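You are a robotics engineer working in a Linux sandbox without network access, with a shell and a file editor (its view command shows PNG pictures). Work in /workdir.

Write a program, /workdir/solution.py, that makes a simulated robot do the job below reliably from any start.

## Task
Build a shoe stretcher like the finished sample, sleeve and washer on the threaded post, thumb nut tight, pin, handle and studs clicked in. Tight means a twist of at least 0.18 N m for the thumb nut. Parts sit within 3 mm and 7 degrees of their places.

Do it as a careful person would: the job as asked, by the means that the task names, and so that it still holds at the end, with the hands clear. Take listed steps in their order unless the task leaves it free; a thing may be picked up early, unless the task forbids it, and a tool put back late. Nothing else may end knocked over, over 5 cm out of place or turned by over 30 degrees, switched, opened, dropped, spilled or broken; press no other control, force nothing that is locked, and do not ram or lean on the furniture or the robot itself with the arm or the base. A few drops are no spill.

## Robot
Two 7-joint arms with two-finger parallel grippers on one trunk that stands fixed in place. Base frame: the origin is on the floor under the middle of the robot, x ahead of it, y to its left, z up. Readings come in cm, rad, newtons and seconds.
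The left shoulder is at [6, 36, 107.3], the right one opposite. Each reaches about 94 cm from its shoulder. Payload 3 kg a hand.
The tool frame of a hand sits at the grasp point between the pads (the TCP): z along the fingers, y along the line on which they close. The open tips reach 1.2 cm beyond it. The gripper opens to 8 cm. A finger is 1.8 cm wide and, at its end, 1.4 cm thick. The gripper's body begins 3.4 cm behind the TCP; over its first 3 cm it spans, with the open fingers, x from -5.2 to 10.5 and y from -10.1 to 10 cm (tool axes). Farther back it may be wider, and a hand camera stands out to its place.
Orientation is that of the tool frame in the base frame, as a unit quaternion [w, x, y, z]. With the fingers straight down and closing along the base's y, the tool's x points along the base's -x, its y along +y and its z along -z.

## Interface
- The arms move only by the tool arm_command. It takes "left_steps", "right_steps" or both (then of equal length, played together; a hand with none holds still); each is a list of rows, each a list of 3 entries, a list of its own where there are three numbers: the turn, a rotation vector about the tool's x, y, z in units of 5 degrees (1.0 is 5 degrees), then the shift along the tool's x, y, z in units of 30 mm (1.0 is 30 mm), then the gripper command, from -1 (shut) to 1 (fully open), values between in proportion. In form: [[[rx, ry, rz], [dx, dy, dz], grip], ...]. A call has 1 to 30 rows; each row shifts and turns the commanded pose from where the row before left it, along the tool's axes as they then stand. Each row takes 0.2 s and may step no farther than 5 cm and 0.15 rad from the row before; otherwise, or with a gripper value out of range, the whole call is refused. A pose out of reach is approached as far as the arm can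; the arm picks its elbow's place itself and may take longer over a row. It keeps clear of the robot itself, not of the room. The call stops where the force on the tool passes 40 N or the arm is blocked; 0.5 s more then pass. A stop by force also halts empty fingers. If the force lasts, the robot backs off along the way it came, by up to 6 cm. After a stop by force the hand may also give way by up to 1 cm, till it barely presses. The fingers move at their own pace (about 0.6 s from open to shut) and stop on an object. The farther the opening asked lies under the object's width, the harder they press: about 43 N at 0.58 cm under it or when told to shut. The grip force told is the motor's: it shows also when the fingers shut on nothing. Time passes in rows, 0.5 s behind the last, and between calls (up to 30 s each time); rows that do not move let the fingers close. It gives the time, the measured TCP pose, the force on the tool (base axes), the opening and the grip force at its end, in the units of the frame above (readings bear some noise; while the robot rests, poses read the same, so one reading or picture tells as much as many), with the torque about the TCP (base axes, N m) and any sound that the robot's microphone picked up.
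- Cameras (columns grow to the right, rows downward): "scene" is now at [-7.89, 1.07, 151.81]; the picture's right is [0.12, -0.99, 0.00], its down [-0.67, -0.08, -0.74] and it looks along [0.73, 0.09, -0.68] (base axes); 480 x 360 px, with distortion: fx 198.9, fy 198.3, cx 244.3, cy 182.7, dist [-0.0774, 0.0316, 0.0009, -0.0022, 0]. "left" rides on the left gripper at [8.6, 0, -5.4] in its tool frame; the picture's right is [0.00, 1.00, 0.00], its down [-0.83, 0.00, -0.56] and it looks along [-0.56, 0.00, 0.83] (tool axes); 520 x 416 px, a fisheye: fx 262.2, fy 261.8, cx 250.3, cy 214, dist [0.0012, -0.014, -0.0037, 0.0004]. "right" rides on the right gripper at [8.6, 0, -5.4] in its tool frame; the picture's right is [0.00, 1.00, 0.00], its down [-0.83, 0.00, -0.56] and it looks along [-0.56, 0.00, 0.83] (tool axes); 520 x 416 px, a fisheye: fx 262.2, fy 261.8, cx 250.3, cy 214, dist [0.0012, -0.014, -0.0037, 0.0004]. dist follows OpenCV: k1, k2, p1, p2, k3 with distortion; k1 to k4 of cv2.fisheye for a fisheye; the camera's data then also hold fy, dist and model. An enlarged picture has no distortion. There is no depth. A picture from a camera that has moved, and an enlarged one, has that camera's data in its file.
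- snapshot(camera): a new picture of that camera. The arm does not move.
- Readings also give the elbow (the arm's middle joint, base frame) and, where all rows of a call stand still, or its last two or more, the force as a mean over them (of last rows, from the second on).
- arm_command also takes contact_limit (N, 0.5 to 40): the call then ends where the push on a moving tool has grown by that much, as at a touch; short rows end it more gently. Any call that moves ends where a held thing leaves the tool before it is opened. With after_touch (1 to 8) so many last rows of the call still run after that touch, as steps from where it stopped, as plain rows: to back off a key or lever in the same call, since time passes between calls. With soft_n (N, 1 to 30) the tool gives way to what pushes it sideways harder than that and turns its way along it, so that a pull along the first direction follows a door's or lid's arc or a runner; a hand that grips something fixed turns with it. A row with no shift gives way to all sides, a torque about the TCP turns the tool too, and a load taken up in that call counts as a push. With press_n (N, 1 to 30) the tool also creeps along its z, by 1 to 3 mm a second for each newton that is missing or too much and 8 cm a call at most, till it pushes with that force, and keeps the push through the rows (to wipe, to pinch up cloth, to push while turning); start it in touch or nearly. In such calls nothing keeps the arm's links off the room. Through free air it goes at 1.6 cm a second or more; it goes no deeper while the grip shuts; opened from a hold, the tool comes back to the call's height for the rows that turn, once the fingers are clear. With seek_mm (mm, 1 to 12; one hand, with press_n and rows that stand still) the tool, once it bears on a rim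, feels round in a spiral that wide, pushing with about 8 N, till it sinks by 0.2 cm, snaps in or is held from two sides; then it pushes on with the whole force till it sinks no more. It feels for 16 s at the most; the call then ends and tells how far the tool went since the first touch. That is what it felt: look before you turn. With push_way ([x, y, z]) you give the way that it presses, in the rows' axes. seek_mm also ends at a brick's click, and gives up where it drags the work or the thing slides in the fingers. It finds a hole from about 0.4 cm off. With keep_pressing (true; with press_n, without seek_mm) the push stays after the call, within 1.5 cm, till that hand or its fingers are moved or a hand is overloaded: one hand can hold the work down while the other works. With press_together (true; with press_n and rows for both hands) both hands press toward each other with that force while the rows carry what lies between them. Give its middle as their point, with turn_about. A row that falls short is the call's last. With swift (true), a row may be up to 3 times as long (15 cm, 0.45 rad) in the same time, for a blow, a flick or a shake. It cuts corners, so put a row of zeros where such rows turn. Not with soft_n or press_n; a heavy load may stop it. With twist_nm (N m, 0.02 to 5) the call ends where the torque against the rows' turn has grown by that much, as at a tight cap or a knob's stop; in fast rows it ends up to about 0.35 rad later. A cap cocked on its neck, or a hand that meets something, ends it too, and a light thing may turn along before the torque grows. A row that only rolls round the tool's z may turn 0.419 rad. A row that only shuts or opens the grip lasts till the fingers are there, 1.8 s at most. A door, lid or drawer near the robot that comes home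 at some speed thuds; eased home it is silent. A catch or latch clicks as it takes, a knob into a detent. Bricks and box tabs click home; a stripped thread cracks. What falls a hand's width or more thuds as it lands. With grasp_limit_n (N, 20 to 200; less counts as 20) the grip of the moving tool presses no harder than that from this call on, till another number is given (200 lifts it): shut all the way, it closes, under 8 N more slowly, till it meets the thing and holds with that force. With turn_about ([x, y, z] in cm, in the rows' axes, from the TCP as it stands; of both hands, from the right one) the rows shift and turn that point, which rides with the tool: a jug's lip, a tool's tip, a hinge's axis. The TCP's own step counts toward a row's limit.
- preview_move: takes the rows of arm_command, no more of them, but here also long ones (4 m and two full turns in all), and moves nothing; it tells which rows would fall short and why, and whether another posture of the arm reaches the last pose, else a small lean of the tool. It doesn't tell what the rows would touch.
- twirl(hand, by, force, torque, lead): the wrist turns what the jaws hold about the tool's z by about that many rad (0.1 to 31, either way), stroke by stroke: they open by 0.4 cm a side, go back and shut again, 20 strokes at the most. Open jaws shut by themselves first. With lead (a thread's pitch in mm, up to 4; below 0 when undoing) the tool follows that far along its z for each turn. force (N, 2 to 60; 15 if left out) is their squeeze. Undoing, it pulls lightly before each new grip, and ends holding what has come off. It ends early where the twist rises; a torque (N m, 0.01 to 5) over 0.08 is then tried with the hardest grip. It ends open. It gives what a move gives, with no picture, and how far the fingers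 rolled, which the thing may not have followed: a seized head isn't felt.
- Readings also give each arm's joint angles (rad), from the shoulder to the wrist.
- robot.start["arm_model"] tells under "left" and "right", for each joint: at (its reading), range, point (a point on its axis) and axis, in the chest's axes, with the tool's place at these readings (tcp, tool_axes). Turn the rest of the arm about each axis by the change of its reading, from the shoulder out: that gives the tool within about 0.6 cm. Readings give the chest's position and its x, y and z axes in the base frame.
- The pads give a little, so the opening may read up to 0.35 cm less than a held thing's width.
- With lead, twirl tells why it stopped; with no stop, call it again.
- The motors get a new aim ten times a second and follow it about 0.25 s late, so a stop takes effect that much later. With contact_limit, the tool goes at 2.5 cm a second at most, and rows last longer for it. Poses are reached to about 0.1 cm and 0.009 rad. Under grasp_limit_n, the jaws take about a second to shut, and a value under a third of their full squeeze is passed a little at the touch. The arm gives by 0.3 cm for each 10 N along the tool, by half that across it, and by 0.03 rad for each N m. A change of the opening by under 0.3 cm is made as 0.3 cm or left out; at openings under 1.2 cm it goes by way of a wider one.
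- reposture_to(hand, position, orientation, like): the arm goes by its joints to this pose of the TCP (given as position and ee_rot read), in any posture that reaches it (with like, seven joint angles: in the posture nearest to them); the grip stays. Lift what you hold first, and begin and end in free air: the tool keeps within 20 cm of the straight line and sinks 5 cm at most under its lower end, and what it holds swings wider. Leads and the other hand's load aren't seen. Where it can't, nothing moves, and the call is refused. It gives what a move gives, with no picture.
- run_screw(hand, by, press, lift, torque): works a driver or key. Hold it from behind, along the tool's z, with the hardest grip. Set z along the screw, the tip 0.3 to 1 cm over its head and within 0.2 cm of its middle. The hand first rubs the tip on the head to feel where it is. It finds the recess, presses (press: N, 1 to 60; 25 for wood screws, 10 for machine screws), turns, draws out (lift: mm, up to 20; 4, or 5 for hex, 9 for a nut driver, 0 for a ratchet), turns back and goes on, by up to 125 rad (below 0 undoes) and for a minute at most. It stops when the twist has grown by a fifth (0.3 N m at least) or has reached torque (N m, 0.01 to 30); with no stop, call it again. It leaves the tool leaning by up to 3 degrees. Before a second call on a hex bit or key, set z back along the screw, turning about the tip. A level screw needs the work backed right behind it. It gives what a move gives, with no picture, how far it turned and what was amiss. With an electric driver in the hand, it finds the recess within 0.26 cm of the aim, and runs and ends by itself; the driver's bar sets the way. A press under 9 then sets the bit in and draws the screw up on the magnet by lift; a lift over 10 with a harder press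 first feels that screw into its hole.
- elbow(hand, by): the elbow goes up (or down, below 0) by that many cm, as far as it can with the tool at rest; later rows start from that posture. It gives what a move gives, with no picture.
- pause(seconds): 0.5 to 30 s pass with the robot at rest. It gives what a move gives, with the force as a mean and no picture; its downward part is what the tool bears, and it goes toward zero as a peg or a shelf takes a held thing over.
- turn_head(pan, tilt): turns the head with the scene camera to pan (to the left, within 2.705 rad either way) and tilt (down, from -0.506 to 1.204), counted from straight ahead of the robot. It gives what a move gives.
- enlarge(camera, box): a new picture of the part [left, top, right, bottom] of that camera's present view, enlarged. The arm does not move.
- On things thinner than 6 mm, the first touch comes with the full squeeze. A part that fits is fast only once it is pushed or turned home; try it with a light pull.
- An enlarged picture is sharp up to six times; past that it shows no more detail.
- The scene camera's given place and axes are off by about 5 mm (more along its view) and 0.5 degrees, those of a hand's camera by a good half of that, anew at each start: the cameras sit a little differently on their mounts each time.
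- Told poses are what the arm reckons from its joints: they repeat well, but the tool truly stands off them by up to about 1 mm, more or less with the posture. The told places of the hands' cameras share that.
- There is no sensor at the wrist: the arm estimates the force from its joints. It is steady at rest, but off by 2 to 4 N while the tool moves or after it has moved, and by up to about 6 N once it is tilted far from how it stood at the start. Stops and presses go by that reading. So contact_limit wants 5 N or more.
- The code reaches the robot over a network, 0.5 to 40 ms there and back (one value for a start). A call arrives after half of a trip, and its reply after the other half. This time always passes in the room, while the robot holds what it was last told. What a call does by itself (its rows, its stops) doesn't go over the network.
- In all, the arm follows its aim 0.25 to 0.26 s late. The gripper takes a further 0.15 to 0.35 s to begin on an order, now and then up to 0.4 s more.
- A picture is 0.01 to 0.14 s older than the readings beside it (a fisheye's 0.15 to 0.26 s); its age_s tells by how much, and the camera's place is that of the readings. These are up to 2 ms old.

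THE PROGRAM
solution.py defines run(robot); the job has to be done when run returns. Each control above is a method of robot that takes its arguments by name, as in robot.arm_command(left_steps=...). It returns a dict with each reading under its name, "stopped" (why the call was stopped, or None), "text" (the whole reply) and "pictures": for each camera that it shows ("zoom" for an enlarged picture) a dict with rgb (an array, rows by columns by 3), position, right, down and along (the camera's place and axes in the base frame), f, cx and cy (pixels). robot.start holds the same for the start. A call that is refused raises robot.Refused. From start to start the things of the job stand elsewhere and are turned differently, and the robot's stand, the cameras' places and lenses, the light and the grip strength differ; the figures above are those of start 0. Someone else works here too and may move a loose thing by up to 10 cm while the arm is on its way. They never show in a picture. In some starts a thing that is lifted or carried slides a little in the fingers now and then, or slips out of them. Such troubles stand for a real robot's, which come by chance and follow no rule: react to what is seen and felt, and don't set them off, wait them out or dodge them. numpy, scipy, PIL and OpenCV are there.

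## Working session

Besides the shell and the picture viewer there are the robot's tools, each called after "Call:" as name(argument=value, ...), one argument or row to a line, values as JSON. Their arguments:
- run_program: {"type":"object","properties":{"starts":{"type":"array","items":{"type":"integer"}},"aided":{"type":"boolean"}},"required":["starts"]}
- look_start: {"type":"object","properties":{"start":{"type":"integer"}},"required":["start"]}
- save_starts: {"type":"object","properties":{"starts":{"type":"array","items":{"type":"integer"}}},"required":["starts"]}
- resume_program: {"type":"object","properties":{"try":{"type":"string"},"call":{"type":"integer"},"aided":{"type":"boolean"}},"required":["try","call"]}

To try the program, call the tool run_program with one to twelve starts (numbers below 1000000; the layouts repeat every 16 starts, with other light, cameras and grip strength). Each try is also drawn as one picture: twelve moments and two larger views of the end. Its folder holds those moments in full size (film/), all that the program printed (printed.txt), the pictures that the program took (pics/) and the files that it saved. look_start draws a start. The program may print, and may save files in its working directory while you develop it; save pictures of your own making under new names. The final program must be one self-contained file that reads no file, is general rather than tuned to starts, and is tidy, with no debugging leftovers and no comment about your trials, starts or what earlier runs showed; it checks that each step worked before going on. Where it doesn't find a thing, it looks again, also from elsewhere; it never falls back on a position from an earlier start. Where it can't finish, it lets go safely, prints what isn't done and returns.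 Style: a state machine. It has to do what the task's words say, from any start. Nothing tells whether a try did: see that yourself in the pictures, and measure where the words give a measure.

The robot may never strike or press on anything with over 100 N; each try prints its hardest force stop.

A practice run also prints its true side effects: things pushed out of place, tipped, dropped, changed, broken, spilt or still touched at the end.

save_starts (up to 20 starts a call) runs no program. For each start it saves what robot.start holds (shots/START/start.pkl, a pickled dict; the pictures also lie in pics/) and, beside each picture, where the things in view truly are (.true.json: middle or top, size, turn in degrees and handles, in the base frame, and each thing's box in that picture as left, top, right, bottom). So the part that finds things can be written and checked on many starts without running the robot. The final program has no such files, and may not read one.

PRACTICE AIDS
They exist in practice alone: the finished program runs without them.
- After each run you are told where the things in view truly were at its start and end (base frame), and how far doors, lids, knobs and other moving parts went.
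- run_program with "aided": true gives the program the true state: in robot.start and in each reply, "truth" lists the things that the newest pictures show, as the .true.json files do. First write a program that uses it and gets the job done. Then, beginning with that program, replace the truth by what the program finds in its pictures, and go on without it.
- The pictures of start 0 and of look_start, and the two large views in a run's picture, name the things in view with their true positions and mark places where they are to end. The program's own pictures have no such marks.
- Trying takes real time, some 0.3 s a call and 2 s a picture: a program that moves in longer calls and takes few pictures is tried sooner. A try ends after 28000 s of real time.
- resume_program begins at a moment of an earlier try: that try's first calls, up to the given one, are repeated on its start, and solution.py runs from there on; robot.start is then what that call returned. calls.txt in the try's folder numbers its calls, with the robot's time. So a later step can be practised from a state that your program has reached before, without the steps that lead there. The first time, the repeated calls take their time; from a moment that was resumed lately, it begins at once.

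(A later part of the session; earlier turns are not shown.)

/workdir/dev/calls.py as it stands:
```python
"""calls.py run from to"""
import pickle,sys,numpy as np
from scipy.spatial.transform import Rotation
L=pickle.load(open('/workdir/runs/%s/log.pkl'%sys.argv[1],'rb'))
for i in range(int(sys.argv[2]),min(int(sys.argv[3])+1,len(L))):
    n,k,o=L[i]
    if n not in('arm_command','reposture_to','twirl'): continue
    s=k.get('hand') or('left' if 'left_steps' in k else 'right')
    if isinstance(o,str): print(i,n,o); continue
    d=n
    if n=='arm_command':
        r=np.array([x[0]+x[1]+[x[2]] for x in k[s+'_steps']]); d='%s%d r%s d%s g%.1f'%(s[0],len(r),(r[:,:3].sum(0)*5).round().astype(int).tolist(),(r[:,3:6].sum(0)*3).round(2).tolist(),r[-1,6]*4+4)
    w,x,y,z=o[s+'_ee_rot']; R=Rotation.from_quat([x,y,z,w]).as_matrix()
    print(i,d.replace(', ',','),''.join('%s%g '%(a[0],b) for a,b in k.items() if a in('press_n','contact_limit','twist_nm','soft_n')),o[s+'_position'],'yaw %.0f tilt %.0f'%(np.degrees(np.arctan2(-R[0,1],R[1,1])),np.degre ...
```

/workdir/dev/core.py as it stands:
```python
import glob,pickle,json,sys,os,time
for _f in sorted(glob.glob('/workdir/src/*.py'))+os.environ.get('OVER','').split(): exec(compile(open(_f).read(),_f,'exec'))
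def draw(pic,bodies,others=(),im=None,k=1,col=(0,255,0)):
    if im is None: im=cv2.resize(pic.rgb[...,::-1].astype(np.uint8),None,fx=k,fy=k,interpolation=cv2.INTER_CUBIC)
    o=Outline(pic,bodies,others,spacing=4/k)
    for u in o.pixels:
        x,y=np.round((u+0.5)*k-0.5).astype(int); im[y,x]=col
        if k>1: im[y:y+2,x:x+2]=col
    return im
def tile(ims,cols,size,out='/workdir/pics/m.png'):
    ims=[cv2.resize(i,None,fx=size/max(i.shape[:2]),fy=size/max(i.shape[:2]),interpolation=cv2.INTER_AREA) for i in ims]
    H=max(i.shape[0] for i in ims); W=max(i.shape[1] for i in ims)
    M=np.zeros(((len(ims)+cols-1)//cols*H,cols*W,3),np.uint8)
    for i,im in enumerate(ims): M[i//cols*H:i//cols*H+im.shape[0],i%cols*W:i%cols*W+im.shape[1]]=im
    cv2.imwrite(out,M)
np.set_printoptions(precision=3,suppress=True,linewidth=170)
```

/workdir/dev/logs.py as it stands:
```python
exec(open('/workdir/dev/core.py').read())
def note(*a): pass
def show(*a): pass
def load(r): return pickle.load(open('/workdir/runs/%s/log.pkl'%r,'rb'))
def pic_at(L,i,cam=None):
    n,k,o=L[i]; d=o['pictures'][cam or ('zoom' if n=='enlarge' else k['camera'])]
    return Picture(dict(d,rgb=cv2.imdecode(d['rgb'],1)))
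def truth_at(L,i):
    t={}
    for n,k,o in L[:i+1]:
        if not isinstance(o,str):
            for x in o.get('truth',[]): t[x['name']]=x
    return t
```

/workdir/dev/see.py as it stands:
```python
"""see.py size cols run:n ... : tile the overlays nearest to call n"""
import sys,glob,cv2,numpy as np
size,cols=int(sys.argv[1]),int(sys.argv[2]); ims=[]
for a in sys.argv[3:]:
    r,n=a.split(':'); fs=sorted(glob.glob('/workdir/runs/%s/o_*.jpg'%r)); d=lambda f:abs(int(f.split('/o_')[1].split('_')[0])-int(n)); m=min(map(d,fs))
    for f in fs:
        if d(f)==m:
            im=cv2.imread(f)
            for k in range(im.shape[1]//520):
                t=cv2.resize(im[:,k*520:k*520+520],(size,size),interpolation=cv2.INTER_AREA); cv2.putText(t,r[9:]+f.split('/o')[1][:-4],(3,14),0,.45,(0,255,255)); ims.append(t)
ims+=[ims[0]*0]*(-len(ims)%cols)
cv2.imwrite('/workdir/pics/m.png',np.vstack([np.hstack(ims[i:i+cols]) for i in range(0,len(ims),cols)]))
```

Call:
run_program(
  starts=[48,51,52,56,57,60],
  aided=true,
)

```text
start 48: the program ran to its end; ended at 1050 s after 824 calls; force stops 0; side effects: none; picture: runs/030_start48/film.png
truly, at the start (base frame, cm): stretcher frame middle [75.4, 11.8, 78.4], turned 177.0 degrees; spreader sleeve middle [69.8, 10.5, 77.3], turned -7.0 degrees; left toe half middle [62.3, 35.5, 77.4], turned -12.0 degrees; right toe half middle [78.9, 31.3, 77.4], turned -1.0 degrees; bridge plate middle [68.9, -4.1, 77.4], turned -106.0 degrees; washer middle [62.3, -3.1, 79.0], turned -88.0 degrees; stretcher heel middle [79.5, -8.3, 78.0], turned 117.0 degrees; thumb nut middle [71.4, -30.2, 76.7], turned -109.0 degrees; lock pin middle [61.7, 10.1, 78.0], turned -88.0 degrees; stretcher handle middle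 [74.0, -21.3, 76.7], turned -170.0 degrees; pressure stud middle [61.4, 19.5, 78.4], turned -88.0 degrees; pressure stud middle [61.6, 14.9, 78.4], turned -88.0 degrees; rest block middle [68.9, -4.1, 76.6], turned -106.0 degrees; peg block middle [61.8, 8.1, 77.4], turned -88.0 degrees; shoe box lid middle [100.2, -34.7, 90.9], turned -91.0 degrees; shoe box lid middle [100.1, -14.9, 99.8], turned -90.0 degrees
truly, at the end (base frame, cm): stretcher frame middle [75.1, 11.9, 78.4], turned 176.0 degrees; spreader sleeve middle [74.7, 4.9, 77.6], turned -41.0 degrees; left toe half middle [76.2, 0.7, 77.7], turned 177.0 degrees; right toe half middle [72.6, 1.0, 77.7], turned 177.0 degrees; bridge plate middle [74.7, 5.0, 79.3], turned -4.0 degrees; washer middle [74.6, 5.0, 79.6], turned -85.0 degrees; stretcher heel middle [79.5, -8.3, 78.0], turned 117.0 degrees; thumb nut middle [74.7, 5.0, 80.4], turned -87.0 degrees; lock pin middle [61.7, 10.1, 78.0], turned -88.0 degrees; stretcher handle middle [74.0, -21.3, 76.7], turned -170.0 degrees; pressure stud middle [61.4, 19.5, 78.4], turned -88.0 degrees; pressure stud middle [61.6, 14.9, 78.4], turned -88.0 degrees
truly, parts that move: stapler arm turns from 0 (shut) to 9 (open) degrees: -0 at the start, -0 to -0 on the way, -0 at the end
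present: the part left the fingers
present: the part left the fingers
present: the part left the fingers
present: the part left the fingers
present: the part left the fingers
survey: not found: washer
survey: not found: washer
fetch: the fingers met something above the washer
fetch: the fingers met something above the washer
present: the part left the fingers
insert: the nut does not go on
The shoe stretcher is built.
[824 1050s] real 1635 s, cpu 122 s

start 51: the program ran to its end; ended at 678 s after 641 calls; force stops 0; side effects: none; picture: runs/030_start51/film.png
truly, at the start (base frame, cm): stretcher frame middle [77.7, -12.9, 78.4], turned 4.0 degrees; spreader sleeve middle [71.4, -18.4, 77.3], turned -74.0 degrees; left toe half middle [61.4, 17.1, 77.4], turned -3.0 degrees; right toe half middle [76.3, 18.4, 77.4], turned 8.0 degrees; bridge plate middle [64.9, -30.3, 77.4], turned -59.0 degrees; washer middle [62.0, -16.9, 79.0], turned -95.0 degrees; stretcher heel middle [69.1, -40.7, 78.0], turned -67.0 degrees; thumb nut middle [73.3, -29.5, 76.7], turned -27.0 degrees; lock pin middle [63.1, -3.8, 78.0], turned -95.0 degrees; stretcher handle middle [66.1, -12.4, 76.7], turned 138.0 degrees; pressure stud middle [63.9, 5.7, 78.4], turned -95.0 degrees; pressure stud middle [63.5, 1.0, 78.4], turned -95.0 degrees; peg block middle [62.9, -5.8, 77.4], turned -95.0 degrees; rest block middle [64.9, -30.3, 76.6], turned -59.0 degrees; finished sample stretcher middle [86.0, 10.1, 78.8], turned 0.0 degrees
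truly, at the end (base frame, cm): stretcher frame middle [72.1, 2.2, 78.4], turned 7.0 degrees; spreader sleeve middle [71.3, 9.1, 77.6], turned 88.0 degrees; left toe half middle [69.0, 13.0, 77.7], turned 6.0 degrees; right toe half middle [72.7, 13.4, 77.7], turned 8.0 degrees; bridge plate middle [68.9, -30.4, 76.9], turned -31.0 degrees; washer middle [62.1, -20.6, 79.0], turned -96.0 degrees; stretcher heel middle [69.1, -40.7, 78.0], turned -67.0 degrees; thumb nut middle [73.3, -29.5, 76.7], turned -27.0 degrees; lock pin middle [63.4, -7.5, 78.0], turned -109.0 degrees; stretcher handle middle [67.9, -28.4, 76.7], turned 139.0 degrees; pressure stud middle [64.3, 2.0, 78.4], turned -96.0 degrees; pressure stud middle [63.9, -2.7, 78.4], turned -96.0 degrees
truly, parts that move: stapler arm turns from 0 (shut) to 9 (open) degrees: -0 at the start, -0 to -0 on the way, -0 at the end
present: the part left the fingers
present: the part left the fingers
present: the part left the fingers
survey: not found: left toe
present: the part left the fingers
Not done: bridge, washer, nut
[641 678s] real 1055 s, cpu 140 s

start 52: the program ran to its end; ended at 558 s after 575 calls; force stops 0; side effects: none; picture: runs/030_start52/film.png
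truly, at the start (base frame, cm): stretcher frame middle [69.7, -12.4, 78.4], turned 4.0 degrees; spreader sleeve middle [68.6, 11.3, 77.3], turned 90.0 degrees; left toe half middle [61.7, 20.3, 77.4], turned -15.0 degrees; right toe half middle [70.8, 19.8, 77.4], turned 7.0 degrees; bridge plate middle [56.4, -26.5, 77.4], turned -109.0 degrees; washer middle [59.8, -15.7, 79.0], turned -81.0 degrees; stretcher heel middle [63.8, -45.0, 78.0], turned -35.0 degrees; thumb nut middle [64.0, -30.1, 76.7], turned -176.0 degrees; lock pin middle [57.7, -2.6, 78.0], turned -81.0 degrees; stretcher handle middle [74.0, -15.6, 76.7], turned 85.0 degrees; pressure stud middle [56.2, 6.7, 78.4], turned -81.0 degrees; pressure stud middle [57.0, 2.1, 78.4], turned -81.0 degrees; finished sample stretcher middle [81.0, 10.1, 78.8], turned 0.0 degrees; peg block middle [58.0, -4.6, 77.4], turned -81.0 degrees; rest block middle [56.4, -26.5, 76.6], turned -109.0 degrees; sample sign middle [82.0, -12.5, 77.7], turned -90.0 degrees
truly, at the end (base frame, cm): stretcher frame middle [65.1, -4.6, 78.4], turned 7.0 degrees; spreader sleeve middle [64.2, 2.3, 77.6], turned 120.0 degrees; left toe half middle [61.9, 6.2, 77.7], turned 7.0 degrees; right toe half middle [65.6, 6.6, 77.7], turned 7.0 degrees; bridge plate middle [64.2, 2.3, 79.3], turned 7.0 degrees; washer middle [62.8, 3.9, 79.4], turned -37.0 degrees; stretcher heel middle [63.8, -45.0, 78.0], turned -35.0 degrees; thumb nut middle [64.0, -30.1, 76.7], turned -176.0 degrees; lock pin middle [57.7, -2.6, 78.0], turned -81.0 degrees; stretcher handle middle [74.0, -15.6, 76.7], turned 85.0 degrees; pressure stud middle [56.2, 6.8, 78.4], turned -81.0 degrees; pressure stud middle [57.0, 2.1, 78.4], turned -81.0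 degrees
truly, parts that move: stapler arm turns from 0 (shut) to 9 (open) degrees: -0 at the start, -0 to -0 on the way, -0 at the end
present: the part left the fingers
present: the part left the fingers
present: the part left the fingers
present: the part left the fingers
present: the part left the fingers
survey: not found: washer
survey: not found: washer
survey: not found: washer
survey: not found: washer
survey: not found: washer
survey: not found: washer
survey: not found: washer
survey: not found: washer
Not done: washer, nut
[575 558s] real 918 s, cpu 111 s

start 56: the program ran to its end; ended at 709 s after 522 calls; force stops 2, the hardest at 40 N; side effects: none; picture: runs/030_start56/film.png
truly, at the start (base frame, cm): stretcher frame middle [79.0, -4.4, 78.4], turned 10.0 degrees; spreader sleeve middle [80.0, -22.4, 77.3], turned 38.0 degrees; left toe half middle [70.4, 20.0, 77.4], turned -28.0 degrees; right toe half middle [81.2, 20.7, 77.4], turned 16.0 degrees; bridge plate middle [68.8, -31.4, 77.4], turned -68.0 degrees; washer middle [69.3, -15.0, 79.0], turned -94.0 degrees; stretcher heel middle [79.0, -41.4, 78.0], turned -56.0 degrees; thumb nut middle [72.2, -44.0, 76.7], turned -111.0 degrees; lock pin middle [70.2, -1.9, 78.0], turned -94.0 degrees; stretcher handle middle [79.2, -29.2, 76.7], turned 178.0 degrees; pressure stud middle [70.9, 7.6, 78.4], turned -94.0 degrees; pressure stud middle [70.6, 2.9, 78.4], turned -94.0 degrees; peg block middle [70.1, -3.9, 77.4], turned -94.0 degrees; rest block middle [68.8, -31.4, 76.6], turned -68.0 degrees; finished sample stretcher middle [91.0, 10.1, 78.8], turned 0.0 degrees
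truly, at the end (base frame, cm): stretcher frame middle [79.0, -4.4, 78.4], turned 10.0 degrees; spreader sleeve middle [77.8, 2.4, 77.6], turned 114.0 degrees; left toe half middle [75.3, 6.1, 77.7], turned 10.0 degrees; right toe half middle [78.8, 6.7, 77.7], turned 12.0 degrees; bridge plate middle [70.5, -37.4, 76.2], turned -150.0 degrees; washer middle [69.2, -15.1, 79.0], turned -94.0 degrees; stretcher heel middle [79.0, -41.4, 78.0], turned -56.0 degrees; thumb nut middle [72.2, -44.0, 76.7], turned -111.0 degrees; lock pin middle [70.2, -1.9, 78.0], turned -94.0 degrees; stretcher handle middle [79.2, -29.2, 76.7], turned 178.0 degrees; pressure stud middle [71.1, 7.5, 78.4], turned -91.0 degrees; pressure stud middle [70.6, 2.9, 78.4], turned -94.0 degrees
truly, parts that move: stapler arm turns from 0 (shut) to 9 (open) degrees: -0 at the start, -0 to -0 on the way, -0 at the end
present: the part left the fingers
present: the part left the fingers
present: the part left the fingers
present: the part left the fingers
Not done: bridge, washer, nut
[522 709s] real 875 s, cpu 144 s

start 57: the program ran to its end; ended at 262 s after 226 calls; force stops 0; side effects: none; picture: runs/030_start57/film.png
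truly, at the start (base frame, cm): stretcher frame middle [78.8, -5.2, 78.4], turned 0.0 degrees; spreader sleeve middle [85.8, -9.0, 77.3], turned 84.0 degrees; left toe half middle [70.1, 26.5, 77.4], turned 9.0 degrees; right toe half middle [82.6, 19.2, 77.4], turned 7.0 degrees; bridge plate middle [69.4, -16.0, 77.4], turned -98.0 degrees; washer middle [67.6, -7.2, 79.0], turned -85.0 degrees; stretcher heel middle [75.9, -25.6, 78.0], turned 103.0 degrees; thumb nut middle [81.9, -34.7, 76.7], turned 65.0 degrees; lock pin middle [66.5, 6.0, 78.0], turned -85.0 degrees; stretcher handle middle [69.6, -10.6, 77.4], turned -93.0 degrees; pressure stud middle [65.7, 15.5, 78.4], turned -85.0 degrees; pressure stud middle [66.1, 10.8, 78.4], turned -85.0 degrees; rest block middle [69.4, -16.0, 76.6], turned -98.0 degrees; peg block middle [66.7, 4.0, 77.4], turned -85.0 degrees; finished sample stretcher middle [91.0, 15.1, 78.8], turned 0.0 degrees
truly, at the end (base frame, cm): stretcher frame middle [74.7, -4.9, 78.4], turned 8.0 degrees; spreader sleeve middle [65.4, -9.2, 76.6], turned -38.0 degrees; left toe half middle [70.1, 26.5, 77.4], turned 9.0 degrees; right toe half middle [82.6, 19.2, 77.4], turned 7.0 degrees; bridge plate middle [69.3, -16.2, 77.4], turned -95.0 degrees; washer middle [68.3, -5.2, 79.0], turned -85.0 degrees; stretcher heel middle [75.9, -25.6, 78.0], turned 103.0 degrees; thumb nut middle [81.9, -34.7, 76.7], turned 65.0 degrees; lock pin middle [67.2, 7.8, 78.0], turned -86.0 degrees; stretcher handle middle [66.4, -11.0, 76.7], turned -47.0 degrees; pressure stud middle [66.5, 17.4, 78.4], turned -85.0 degrees; pressure stud middle [66.9, 12.7, 78.4], turned -85.0 degrees
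present: the part left the fingers
choose: there is no way to put the sleeve on
choose: there is no way to put the sleeve on
choose: there is no way to put the sleeve on
Not done: sleeve, right toe, left toe, bridge, washer, nut
[226 262s] real 436 s, cpu 99 s

start 60: the program ran to its end; ended at 366 s after 346 calls; force stops 0; side effects: none; picture: runs/030_start60/film.png
truly, at the start (base frame, cm): stretcher frame middle [62.0, -9.6, 78.4], turned 0.0 degrees; spreader sleeve middle [64.2, 10.0, 77.3], turned 150.0 degrees; left toe half middle [55.1, 24.8, 77.4], turned 1.0 degrees; right toe half middle [65.4, 25.5, 77.4], turned 11.0 degrees; bridge plate middle [55.5, -17.1, 77.4], turned -90.0 degrees; washer middle [53.9, -8.9, 79.0], turned -88.0 degrees; stretcher heel middle [67.1, -40.5, 78.0], turned -107.0 degrees; thumb nut middle [51.7, -33.1, 76.7], turned 148.0 degrees; lock pin middle [53.4, 4.3, 78.0], turned -88.0 degrees; stretcher handle middle [67.0, -23.3, 76.7], turned 34.0 degrees; pressure stud middle [53.1, 13.8, 78.4], turned -88.0 degrees; pressure stud middle [53.2, 9.1, 78.4], turned -88.0 degrees; finished sample stretcher middle [76.0, 15.0, 78.8], turned 0.0 degrees; peg block middle [53.5, 2.3, 77.4], turned -88.0 degrees; shoe box lid middle [90.1, -24.9, 99.8], turned -90.0 degrees; shoe box lid middle [90.2, -44.7, 90.9], turned -91.0 degrees
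truly, at the end (base frame, cm): stretcher frame middle [61.8, -10.0, 78.4], turned 1.0 degrees; spreader sleeve middle [61.8, -3.0, 77.6], turned -177.0 degrees; left toe half middle [59.8, 1.1, 77.7], turned 0.0 degrees; right toe half middle [63.5, 1.1, 77.7], turned 1.0 degrees; bridge plate middle [55.4, -6.4, 78.4], turned -42.0 degrees; washer middle [53.9, -8.9, 79.0], turned -88.0 degrees; stretcher heel middle [67.1, -40.5, 78.0], turned -107.0 degrees; thumb nut middle [51.7, -33.1, 76.7], turned 148.0 degrees; lock pin middle [53.4, 4.3, 78.0], turned -88.0 degrees; stretcher handle middle [67.0, -23.3, 76.7], turned 34.0 degrees; pressure stud middle [53.1, 13.8, 78.4], turned -88.0 degrees; pressure stud middle [53.2, 9.1, 78.4], turned -88.0 degrees
truly, parts that move: stapler arm turns from 0 (shut) to 9 (open) degrees: -0 at the start, -0 to -0 on the way, -0 at the end
present: the part left the fingers
present: the part left the fingers
present: the part left the fingers
present: the part left the fingers
choose: there is no way to put the bridge on
choose: there is no way to put the bridge on
choose: there is no way to put the bridge on
choose: there is no way to put the bridge on
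Not done: bridge, washer, nut
[346 366s] real 553 s, cpu 81 s
```

```bash
cd /workdir; for r in 51 56 60; do python3 dev/brief.py 030_start$r | grep -E "^---|s (bridge|washer|nut|handle)" | cut -c1-130; done; python3 dev/brief.py 030_start57 | cut -c1-130;  python3 dev/brief.py 030_start48 | grep -E "^---|s (bridge|washer|nut)" | cut -c1-200
```

```text
--- 030_start51
338 365s bridge R0:0 s.96 h.94 !!the part left the fingers@354
378 404s bridge R-1:0>66,-17 s.96
408 438s bridge R-1:0>67,-17 s.92
448 471s bridge R-1:0>67,-17 s.86
476 504s bridge R-1:0>67,-20 s.90
512 533s bridge R-1:0>67,-21 s.91
543 565s bridge R-1:0>68,-23 s.92
573 598s bridge R-1:0>68,-25 s.97
604 628s bridge R-1:0>69,-31 s.90 | 678s real 1055 s, cpu 140 s
--- 030_start56
288 356s bridge R4:0 s.99 h.99 !!the part left the fingers@304
325 397s bridge R6:0>70,-23 s.97 h.94 h.92 s.97
353 447s bridge R6:0>70,-37 s.95 h.91 h.90 s.99
378 483s bridge R6:0>76,-35 s.96 h.92 h.91 s.99
400 517s bridge R6:0>70,-37 s.93 FORCE@409 h.87 h.92 FORCE@422 s.98
426 556s bridge R6:0>76,-35 s.96 h.94 h.92 s.99
450 592s bridge R6:0>70,-37 s.93 h.89 h.92 s.98
474 630s bridge R6:0>76,-35 s.95 h.93 h.92 s.99
495 666s bridge R6:0>70,-37 s.92 h.90 h.85 s.99 | 709s real 875 s, cpu 144 s
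--- 030_start60
246 263s bridge R0:0 s.95 h.99 !!the part left the fingers@262 !!there is no way to put the bridge on@287 !!there is no way to put
--- 030_start57

49 24s frame R8:0>74,2 s.92 h.91 h.90 s.95
74 77s sleeve R4:0 s.99 h.96 !!the part left the fingers@87 !!there is no way to put the sleeve on@115
135 145s sleeve R-1:0>71,-8 s.96
170 176s sleeve R-1:0>66,-8 s.00 !!there is no way to put the sleeve on@203 !!there is no way to put the sleeve on@222 | 262s real
--- 030_start48
285 323s bridge L0:0 s.98 h.99 !!the part left the fingers@299
319 356s bridge L6:0 s.94 h.91 f.75 h.93 D0.19 f.87 s.97 => 0.13/0.4
348 397s washer L0:0 s.96 h.95 !!the part left the fingers@361 !!not found: washer@386 !!not found: washer@408
436 448s washer L0:0 s.00 !!the fingers met something above the washer@446
478 480s washer L0:0 s.00 !!the fingers met something above the washer@487
505 513s washer L0:0 s.99 h.93! f.78 h.74 D0.51 f.86 s.86 => 0.02/0.5
533 550s nut R0:0 s.00 h.98 !!the part left the fingers@548
569 591s nut R0:0 s.00 h.99 f.79 h.00 D1.08 h.00 D1.17 h.00 D1.17 h.00 D1.16 h.00 D1.18 h.00 D1.17 h.00 D1.18 h.00 D1.17 h.00 D1.16 h.00 D1.18 h.00 D1.16 h.00 !!the nut does not go on@679 h.98
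706 724s nut R1:0 s.99 h.00 f.78 h.95 D0.66
734 760s nut R0:0 f.75 s.00 f.73 s.00 f.74 s.99 f.75 s.99 T0.00 f.78 s.98 T0.00 f.85 s.99 T0.00 f.85 s.98 T0.35 f.84 s.99 T0.35 f.87 s.99 T0.35 f.95 s.97 => 0.01/0.3 | 1050s real 1635 s, cpu 122 s
```

```bash
cd /workdir && cat dev/crop.py | head -3; cat dev/topstuck.py | head -8; grep -h "found bridge" runs/030_start51/notes.txt | tail -9 | cut -c1-110 | sed -n '1p;3p;9p'; grep -h "found bridge" runs/030_start60/notes.txt | tail -1| cut -c1-110;  grep -h "found sleeve" runs/030_start57/notes.txt | cut -c1-110; grep -h "found washer\|see washer" runs/030_start48/notes.txt | tail -7 | cut -c1-110; python3 dev/calls.py 030_start56 407 410 | cut -c1-200; python3 dev/calls.py 030_start56 419 423 | cut -c1-200; python3 dev/see.py 250 6 030_start51:385 030_start57:142 030_start48:443 030_start48:592 030_start48:593 030_start48:600
```

```text
"""crop.py name half run:call ... : crops of the whole pictures before that call round the true place"""
exec(open('/workdir/dev/logs.py').read())
ims=[]; name=sys.argv[1]; h=int(sys.argv[2])
import sys; A=sys.argv[1:]; __name__='x'
exec(open('/workdir/dev/stuck.py').read())
ims=[]
for k in map(int,A):
    b,p,todo=stuck(k); W=dict(b.lying); W.update({m:b.place_of(m) for m in b.fitted}); n=todo[0]
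    ims.append(top(W,'%d %s'%(k,n),[apply(W[n],KINDS[n].shape.middle)+circle(3,0,sides=60)]))
    print(k,n,W[n][:3,3],W['sample'][:2,3],{k:v for k,v in why(b,p,n,W[n],[(KINDS[m].shape,W[m]) for m in b.fitted]).items() if k not in('dir','table')})
tile(ims,3,528)
[378 404s]   found bridge 0.94 [ 65.81 -13.16  77.5 ] 141 up [0.41 0.27 0.87] True
[432 471s]   found bridge 0.99 [ 67.3  -14.61  76.87] 137 up [0.26 0.   0.97] False
[626 662s]   found bridge 0.99 [ 68.9  -30.33  76.77] 149 up [0.26 0.01 0.97] False
[336 350s]   found bridge 0.94 [55.51 -6.41 78.12] 138 up [-0. -0.  1.] False
[48 24s]   found sleeve 0.99 [85.83 -9.08 75.99] 0 up [-0. -0.  1.] False
[115 116s]   found sleeve 0.90 [69.75 -9.9  78.14] 54 up [-0.9   0.   -0.44] True
[134 145s]   found sleeve 0.97 [ 69.81 -10.18  78.04] 52 up [-0.88  0.   -0.47] False
[167 176s]   found sleeve 0.88 [71.57 -8.19 76.71] -129 up [-1.    0.   -0.01] False
[201 217s]   found sleeve 0.91 [66.31 -8.19 76.67] -129 up [-1.    0.   -0.01] False
[221 239s]   found sleeve 0.93 [66.31 -8.09 76.7 ] -128 up [-1.   -0.    0.01] False
[436 448s]   found washer 0.77 [68.89 -4.02 77.44] 0 up [0. 0. 1.] True
[444 466s]   see washer sup 1.00 seen 0.77 [68.9  -3.84 77.14] moved [ 0.01  0.18 -0.3 ] [-0.1  0.1 -0. ]
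[478 480s]   found washer 0.91 [68.98 -4.02 77.41] -60 up [0. 0. 1.] False
[485 500s]   see washer sup 1.00 seen 0.83 [68.95 -3.87 77.15] moved [-0.03  0.15 -0.29] [0.  0.1 0. ]
[505 513s]   found washer 0.97 [69.03 -4.05 77.26] -90 up [0. 0. 1.] False
[514 531s]   see washer sup 0.99 seen 0.78 [69.02 -3.9  77.14] moved [-0.01  0.16 -0.29] [-0.   0.1 -0. ]
[533 550s]   see washer sup 0.86 seen 0.69 [74.71  4.85 79.35] moved [-0.01  0.04  0.02] [-0.4 -0.3  0. ]
408 r8 r[0,0,0] d[-0.03,0.0,1.16] g3.2 c8  [76.5, -35.38, 77.26] yaw -30 tilt 0 F [-1.4, 1.0, 2.5] gap 3.2 
409 r1 r[0,0,0] d[0.0,0.0,0.0] g0.0  [76.51, -35.31, 77.25] yaw -30 tilt 0 F [-0.9, 0.7, 0.4] gap 1.72 stopped in row 1 (right h
410 r1 r[0,0,0] d[0.0,0.0,0.0] g0.0  [76.5, -35.31, 77.25] yaw -30 tilt 0 F [-0.9, 0.6, 0.0] gap 1.72 
419 r1 r[0,0,0] d[-0.0,-0.04,-0.03] g0.0 c8  [70.48, -37.38, 79.76] yaw 30 tilt 0 F [1.3, 1.1, -1.0] gap 1.72 
420 r1 r[0,0,0] d[0.02,0.02,-0.04] g0.0 c8  [70.47, -37.4, 79.88] yaw 30 tilt 0 F [0.5, 1.3, -0.8] gap 1.72 
421 r14 r[0,0,0] d[-0.01,0.04,2.73] g0.0 c8  [70.49, -37.41, 77.26] yaw 30 tilt 1 F [-0.3, 0.2, 2.0] gap 1.72 
422 r1 r[0,0,0] d[0.0,0.0,0.0] g3.2  [70.47, -37.44, 77.26] yaw 30 tilt 0 F [0.4, 0.2, 0.4] gap 2.88 stopped in row 1 (right h
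423 r1 r[0,0,0] d[0.0,0.0,0.0] g3.2  [70.47, -37.44, 77.26] yaw 30 tilt 0 F [0.0, 0.5, 0.2] gap 3.2 
```

View /workdir/pics/m.png

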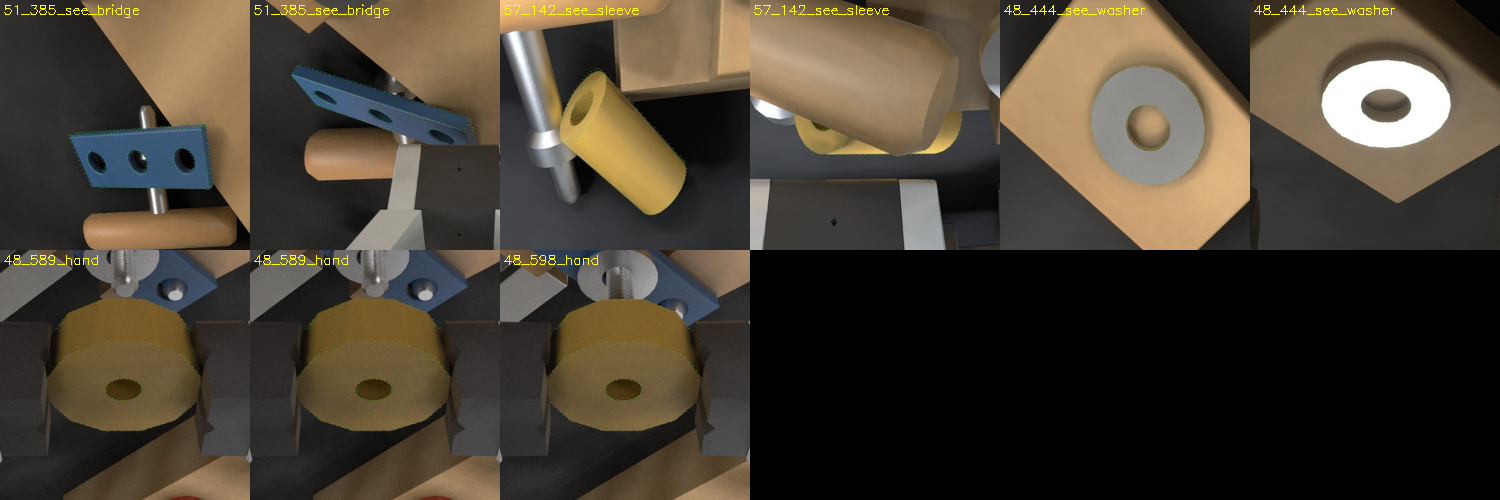

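```bash
cd /workdir && grep -E "^\[(5[6-9][0-9]|60[0-4]|7[0-3][0-9]) " runs/030_start48/notes.txt | grep -E "frame|see nut|closed|in hand|aligned|down" | cut -c1-130; python3 - <<'E'
exec(open('/workdir/dev/logs.py').read())
L=load('030_start48')
for i in (576,589,598,606,727,734):
  print(i,{k[-6:]:(v['centre'],v.get('yaw')) for k,v in truth_at(L,i).items() if k in('thumb nut','spreader sleeve','stretcher frame')})
E
python3 dev/see.py 330 4 030_start48:588 030_start48:726
```

```text
[560 591s]   found frame 1.01 [74.79  4.8  76.02] 177 up [-0.  0.  1.] False
[576 607s]   see nut sup 1.00 seen 1.00 [ 71.19 -28.68  76.03] moved [-0.06 -0.02  0.03] [ 0.1 -0.1  0.8]
[579 611s]   closed, off [ 0.01  0.05 -0.04] gap 2.7 of 2.7 39.1
[581 612s]   in hand sup 0.99 seen 0.77 moved [ 0.03  0.   -0.  ] [-0.1 -0.1 -0.1] gap 2.7
[588 622s]   frame sup 0.79 seen 0.62 [74.71  4.89 75.98] moved [-0.08  0.09 -0.02] [-0.1  0.3 -0. ]
[589 622s]   in hand sup 1.00 seen 0.77 moved [-0.  0.  0.] [-0. -0. -0.] gap 2.7
[593 627s]   aligned [-0.01  0.09  1.34] depth 0.00
[594 628s]   down [-0.01 -0.01  1.08] [ 0.8  1.1 -1. ]
[598 631s]   in hand sup 1.00 seen 0.77 moved [-0. -0.  0.] [ 0. -0. -0.] gap 2.7
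[602 634s]   aligned [-0.22 -0.    1.44] depth 0.00
[603 636s]   down [-0.24 -0.07  1.17] [ 1.6  0.  -2. ]
[713 736s]   see nut sup 0.99 seen 1.00 [ 71.2  -28.72  76.04] moved [-0.02 -0.08  0.01] [0.  0.  0.4]
[716 740s]   closed, off [ 0.03  0.01 -0.03] gap 2.52 of 2.7 38.6
[718 741s]   in hand sup 1.00 seen 0.69 moved [0.01 0.   0.01] [ 2.  -0.2 -7.4] gap 2.52
[725 751s]   frame sup 0.78 seen 0.56 [74.74  4.92 75.97] moved [-0.12 -0.05 -0.03] [-0.4  0.3 -0.3]
[726 751s]   in hand sup 0.95 seen 0.69 moved [-0.01  0.    0.01] [ 0.1 -0.1 -0.3] gap 2.52
[730 755s]   aligned [0.05 0.1  1.44] depth 0.00
[731 757s]   down [-0.02 -0.01  0.66] [ 2.6  1.  -0.9]
576 {' frame': ([75.1, 11.8, 78.4], 177.0), 'sleeve': ([74.8, 4.8, 77.6], -41.0), 'mb nut': ([71.2, -28.6, 76.7], -101.0)}
589 {' frame': ([75.1, 11.8, 78.4], 177.0), 'sleeve': ([74.8, 4.8, 77.6], -41.0), 'mb nut': ([74.8, 4.9, 82.5], -3.0)}
598 {' frame': ([75.1, 11.8, 78.4], 177.0), 'sleeve': ([74.8, 4.9, 77.6], -41.0), 'mb nut': ([74.7, 5.0, 81.7], -3.0)}
606 {' frame': ([75.1, 11.8, 78.4], 177.0), 'sleeve': ([74.8, 4.9, 77.6], -41.0), 'mb nut': ([74.8, 4.8, 81.8], -4.0)}
727 {' frame': ([75.1, 11.8, 78.4], 177.0), 'sleeve': ([74.8, 4.9, 77.6], -40.0), 'mb nut': ([74.7, 5.0, 81.7], 27.0)}
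734 {' frame': ([75.2, 11.9, 78.4], 177.0), 'sleeve': ([74.8, 5.0, 77.6], -41.0), 'mb nut': ([74.7, 5.0, 81.0], 27.0)}
```

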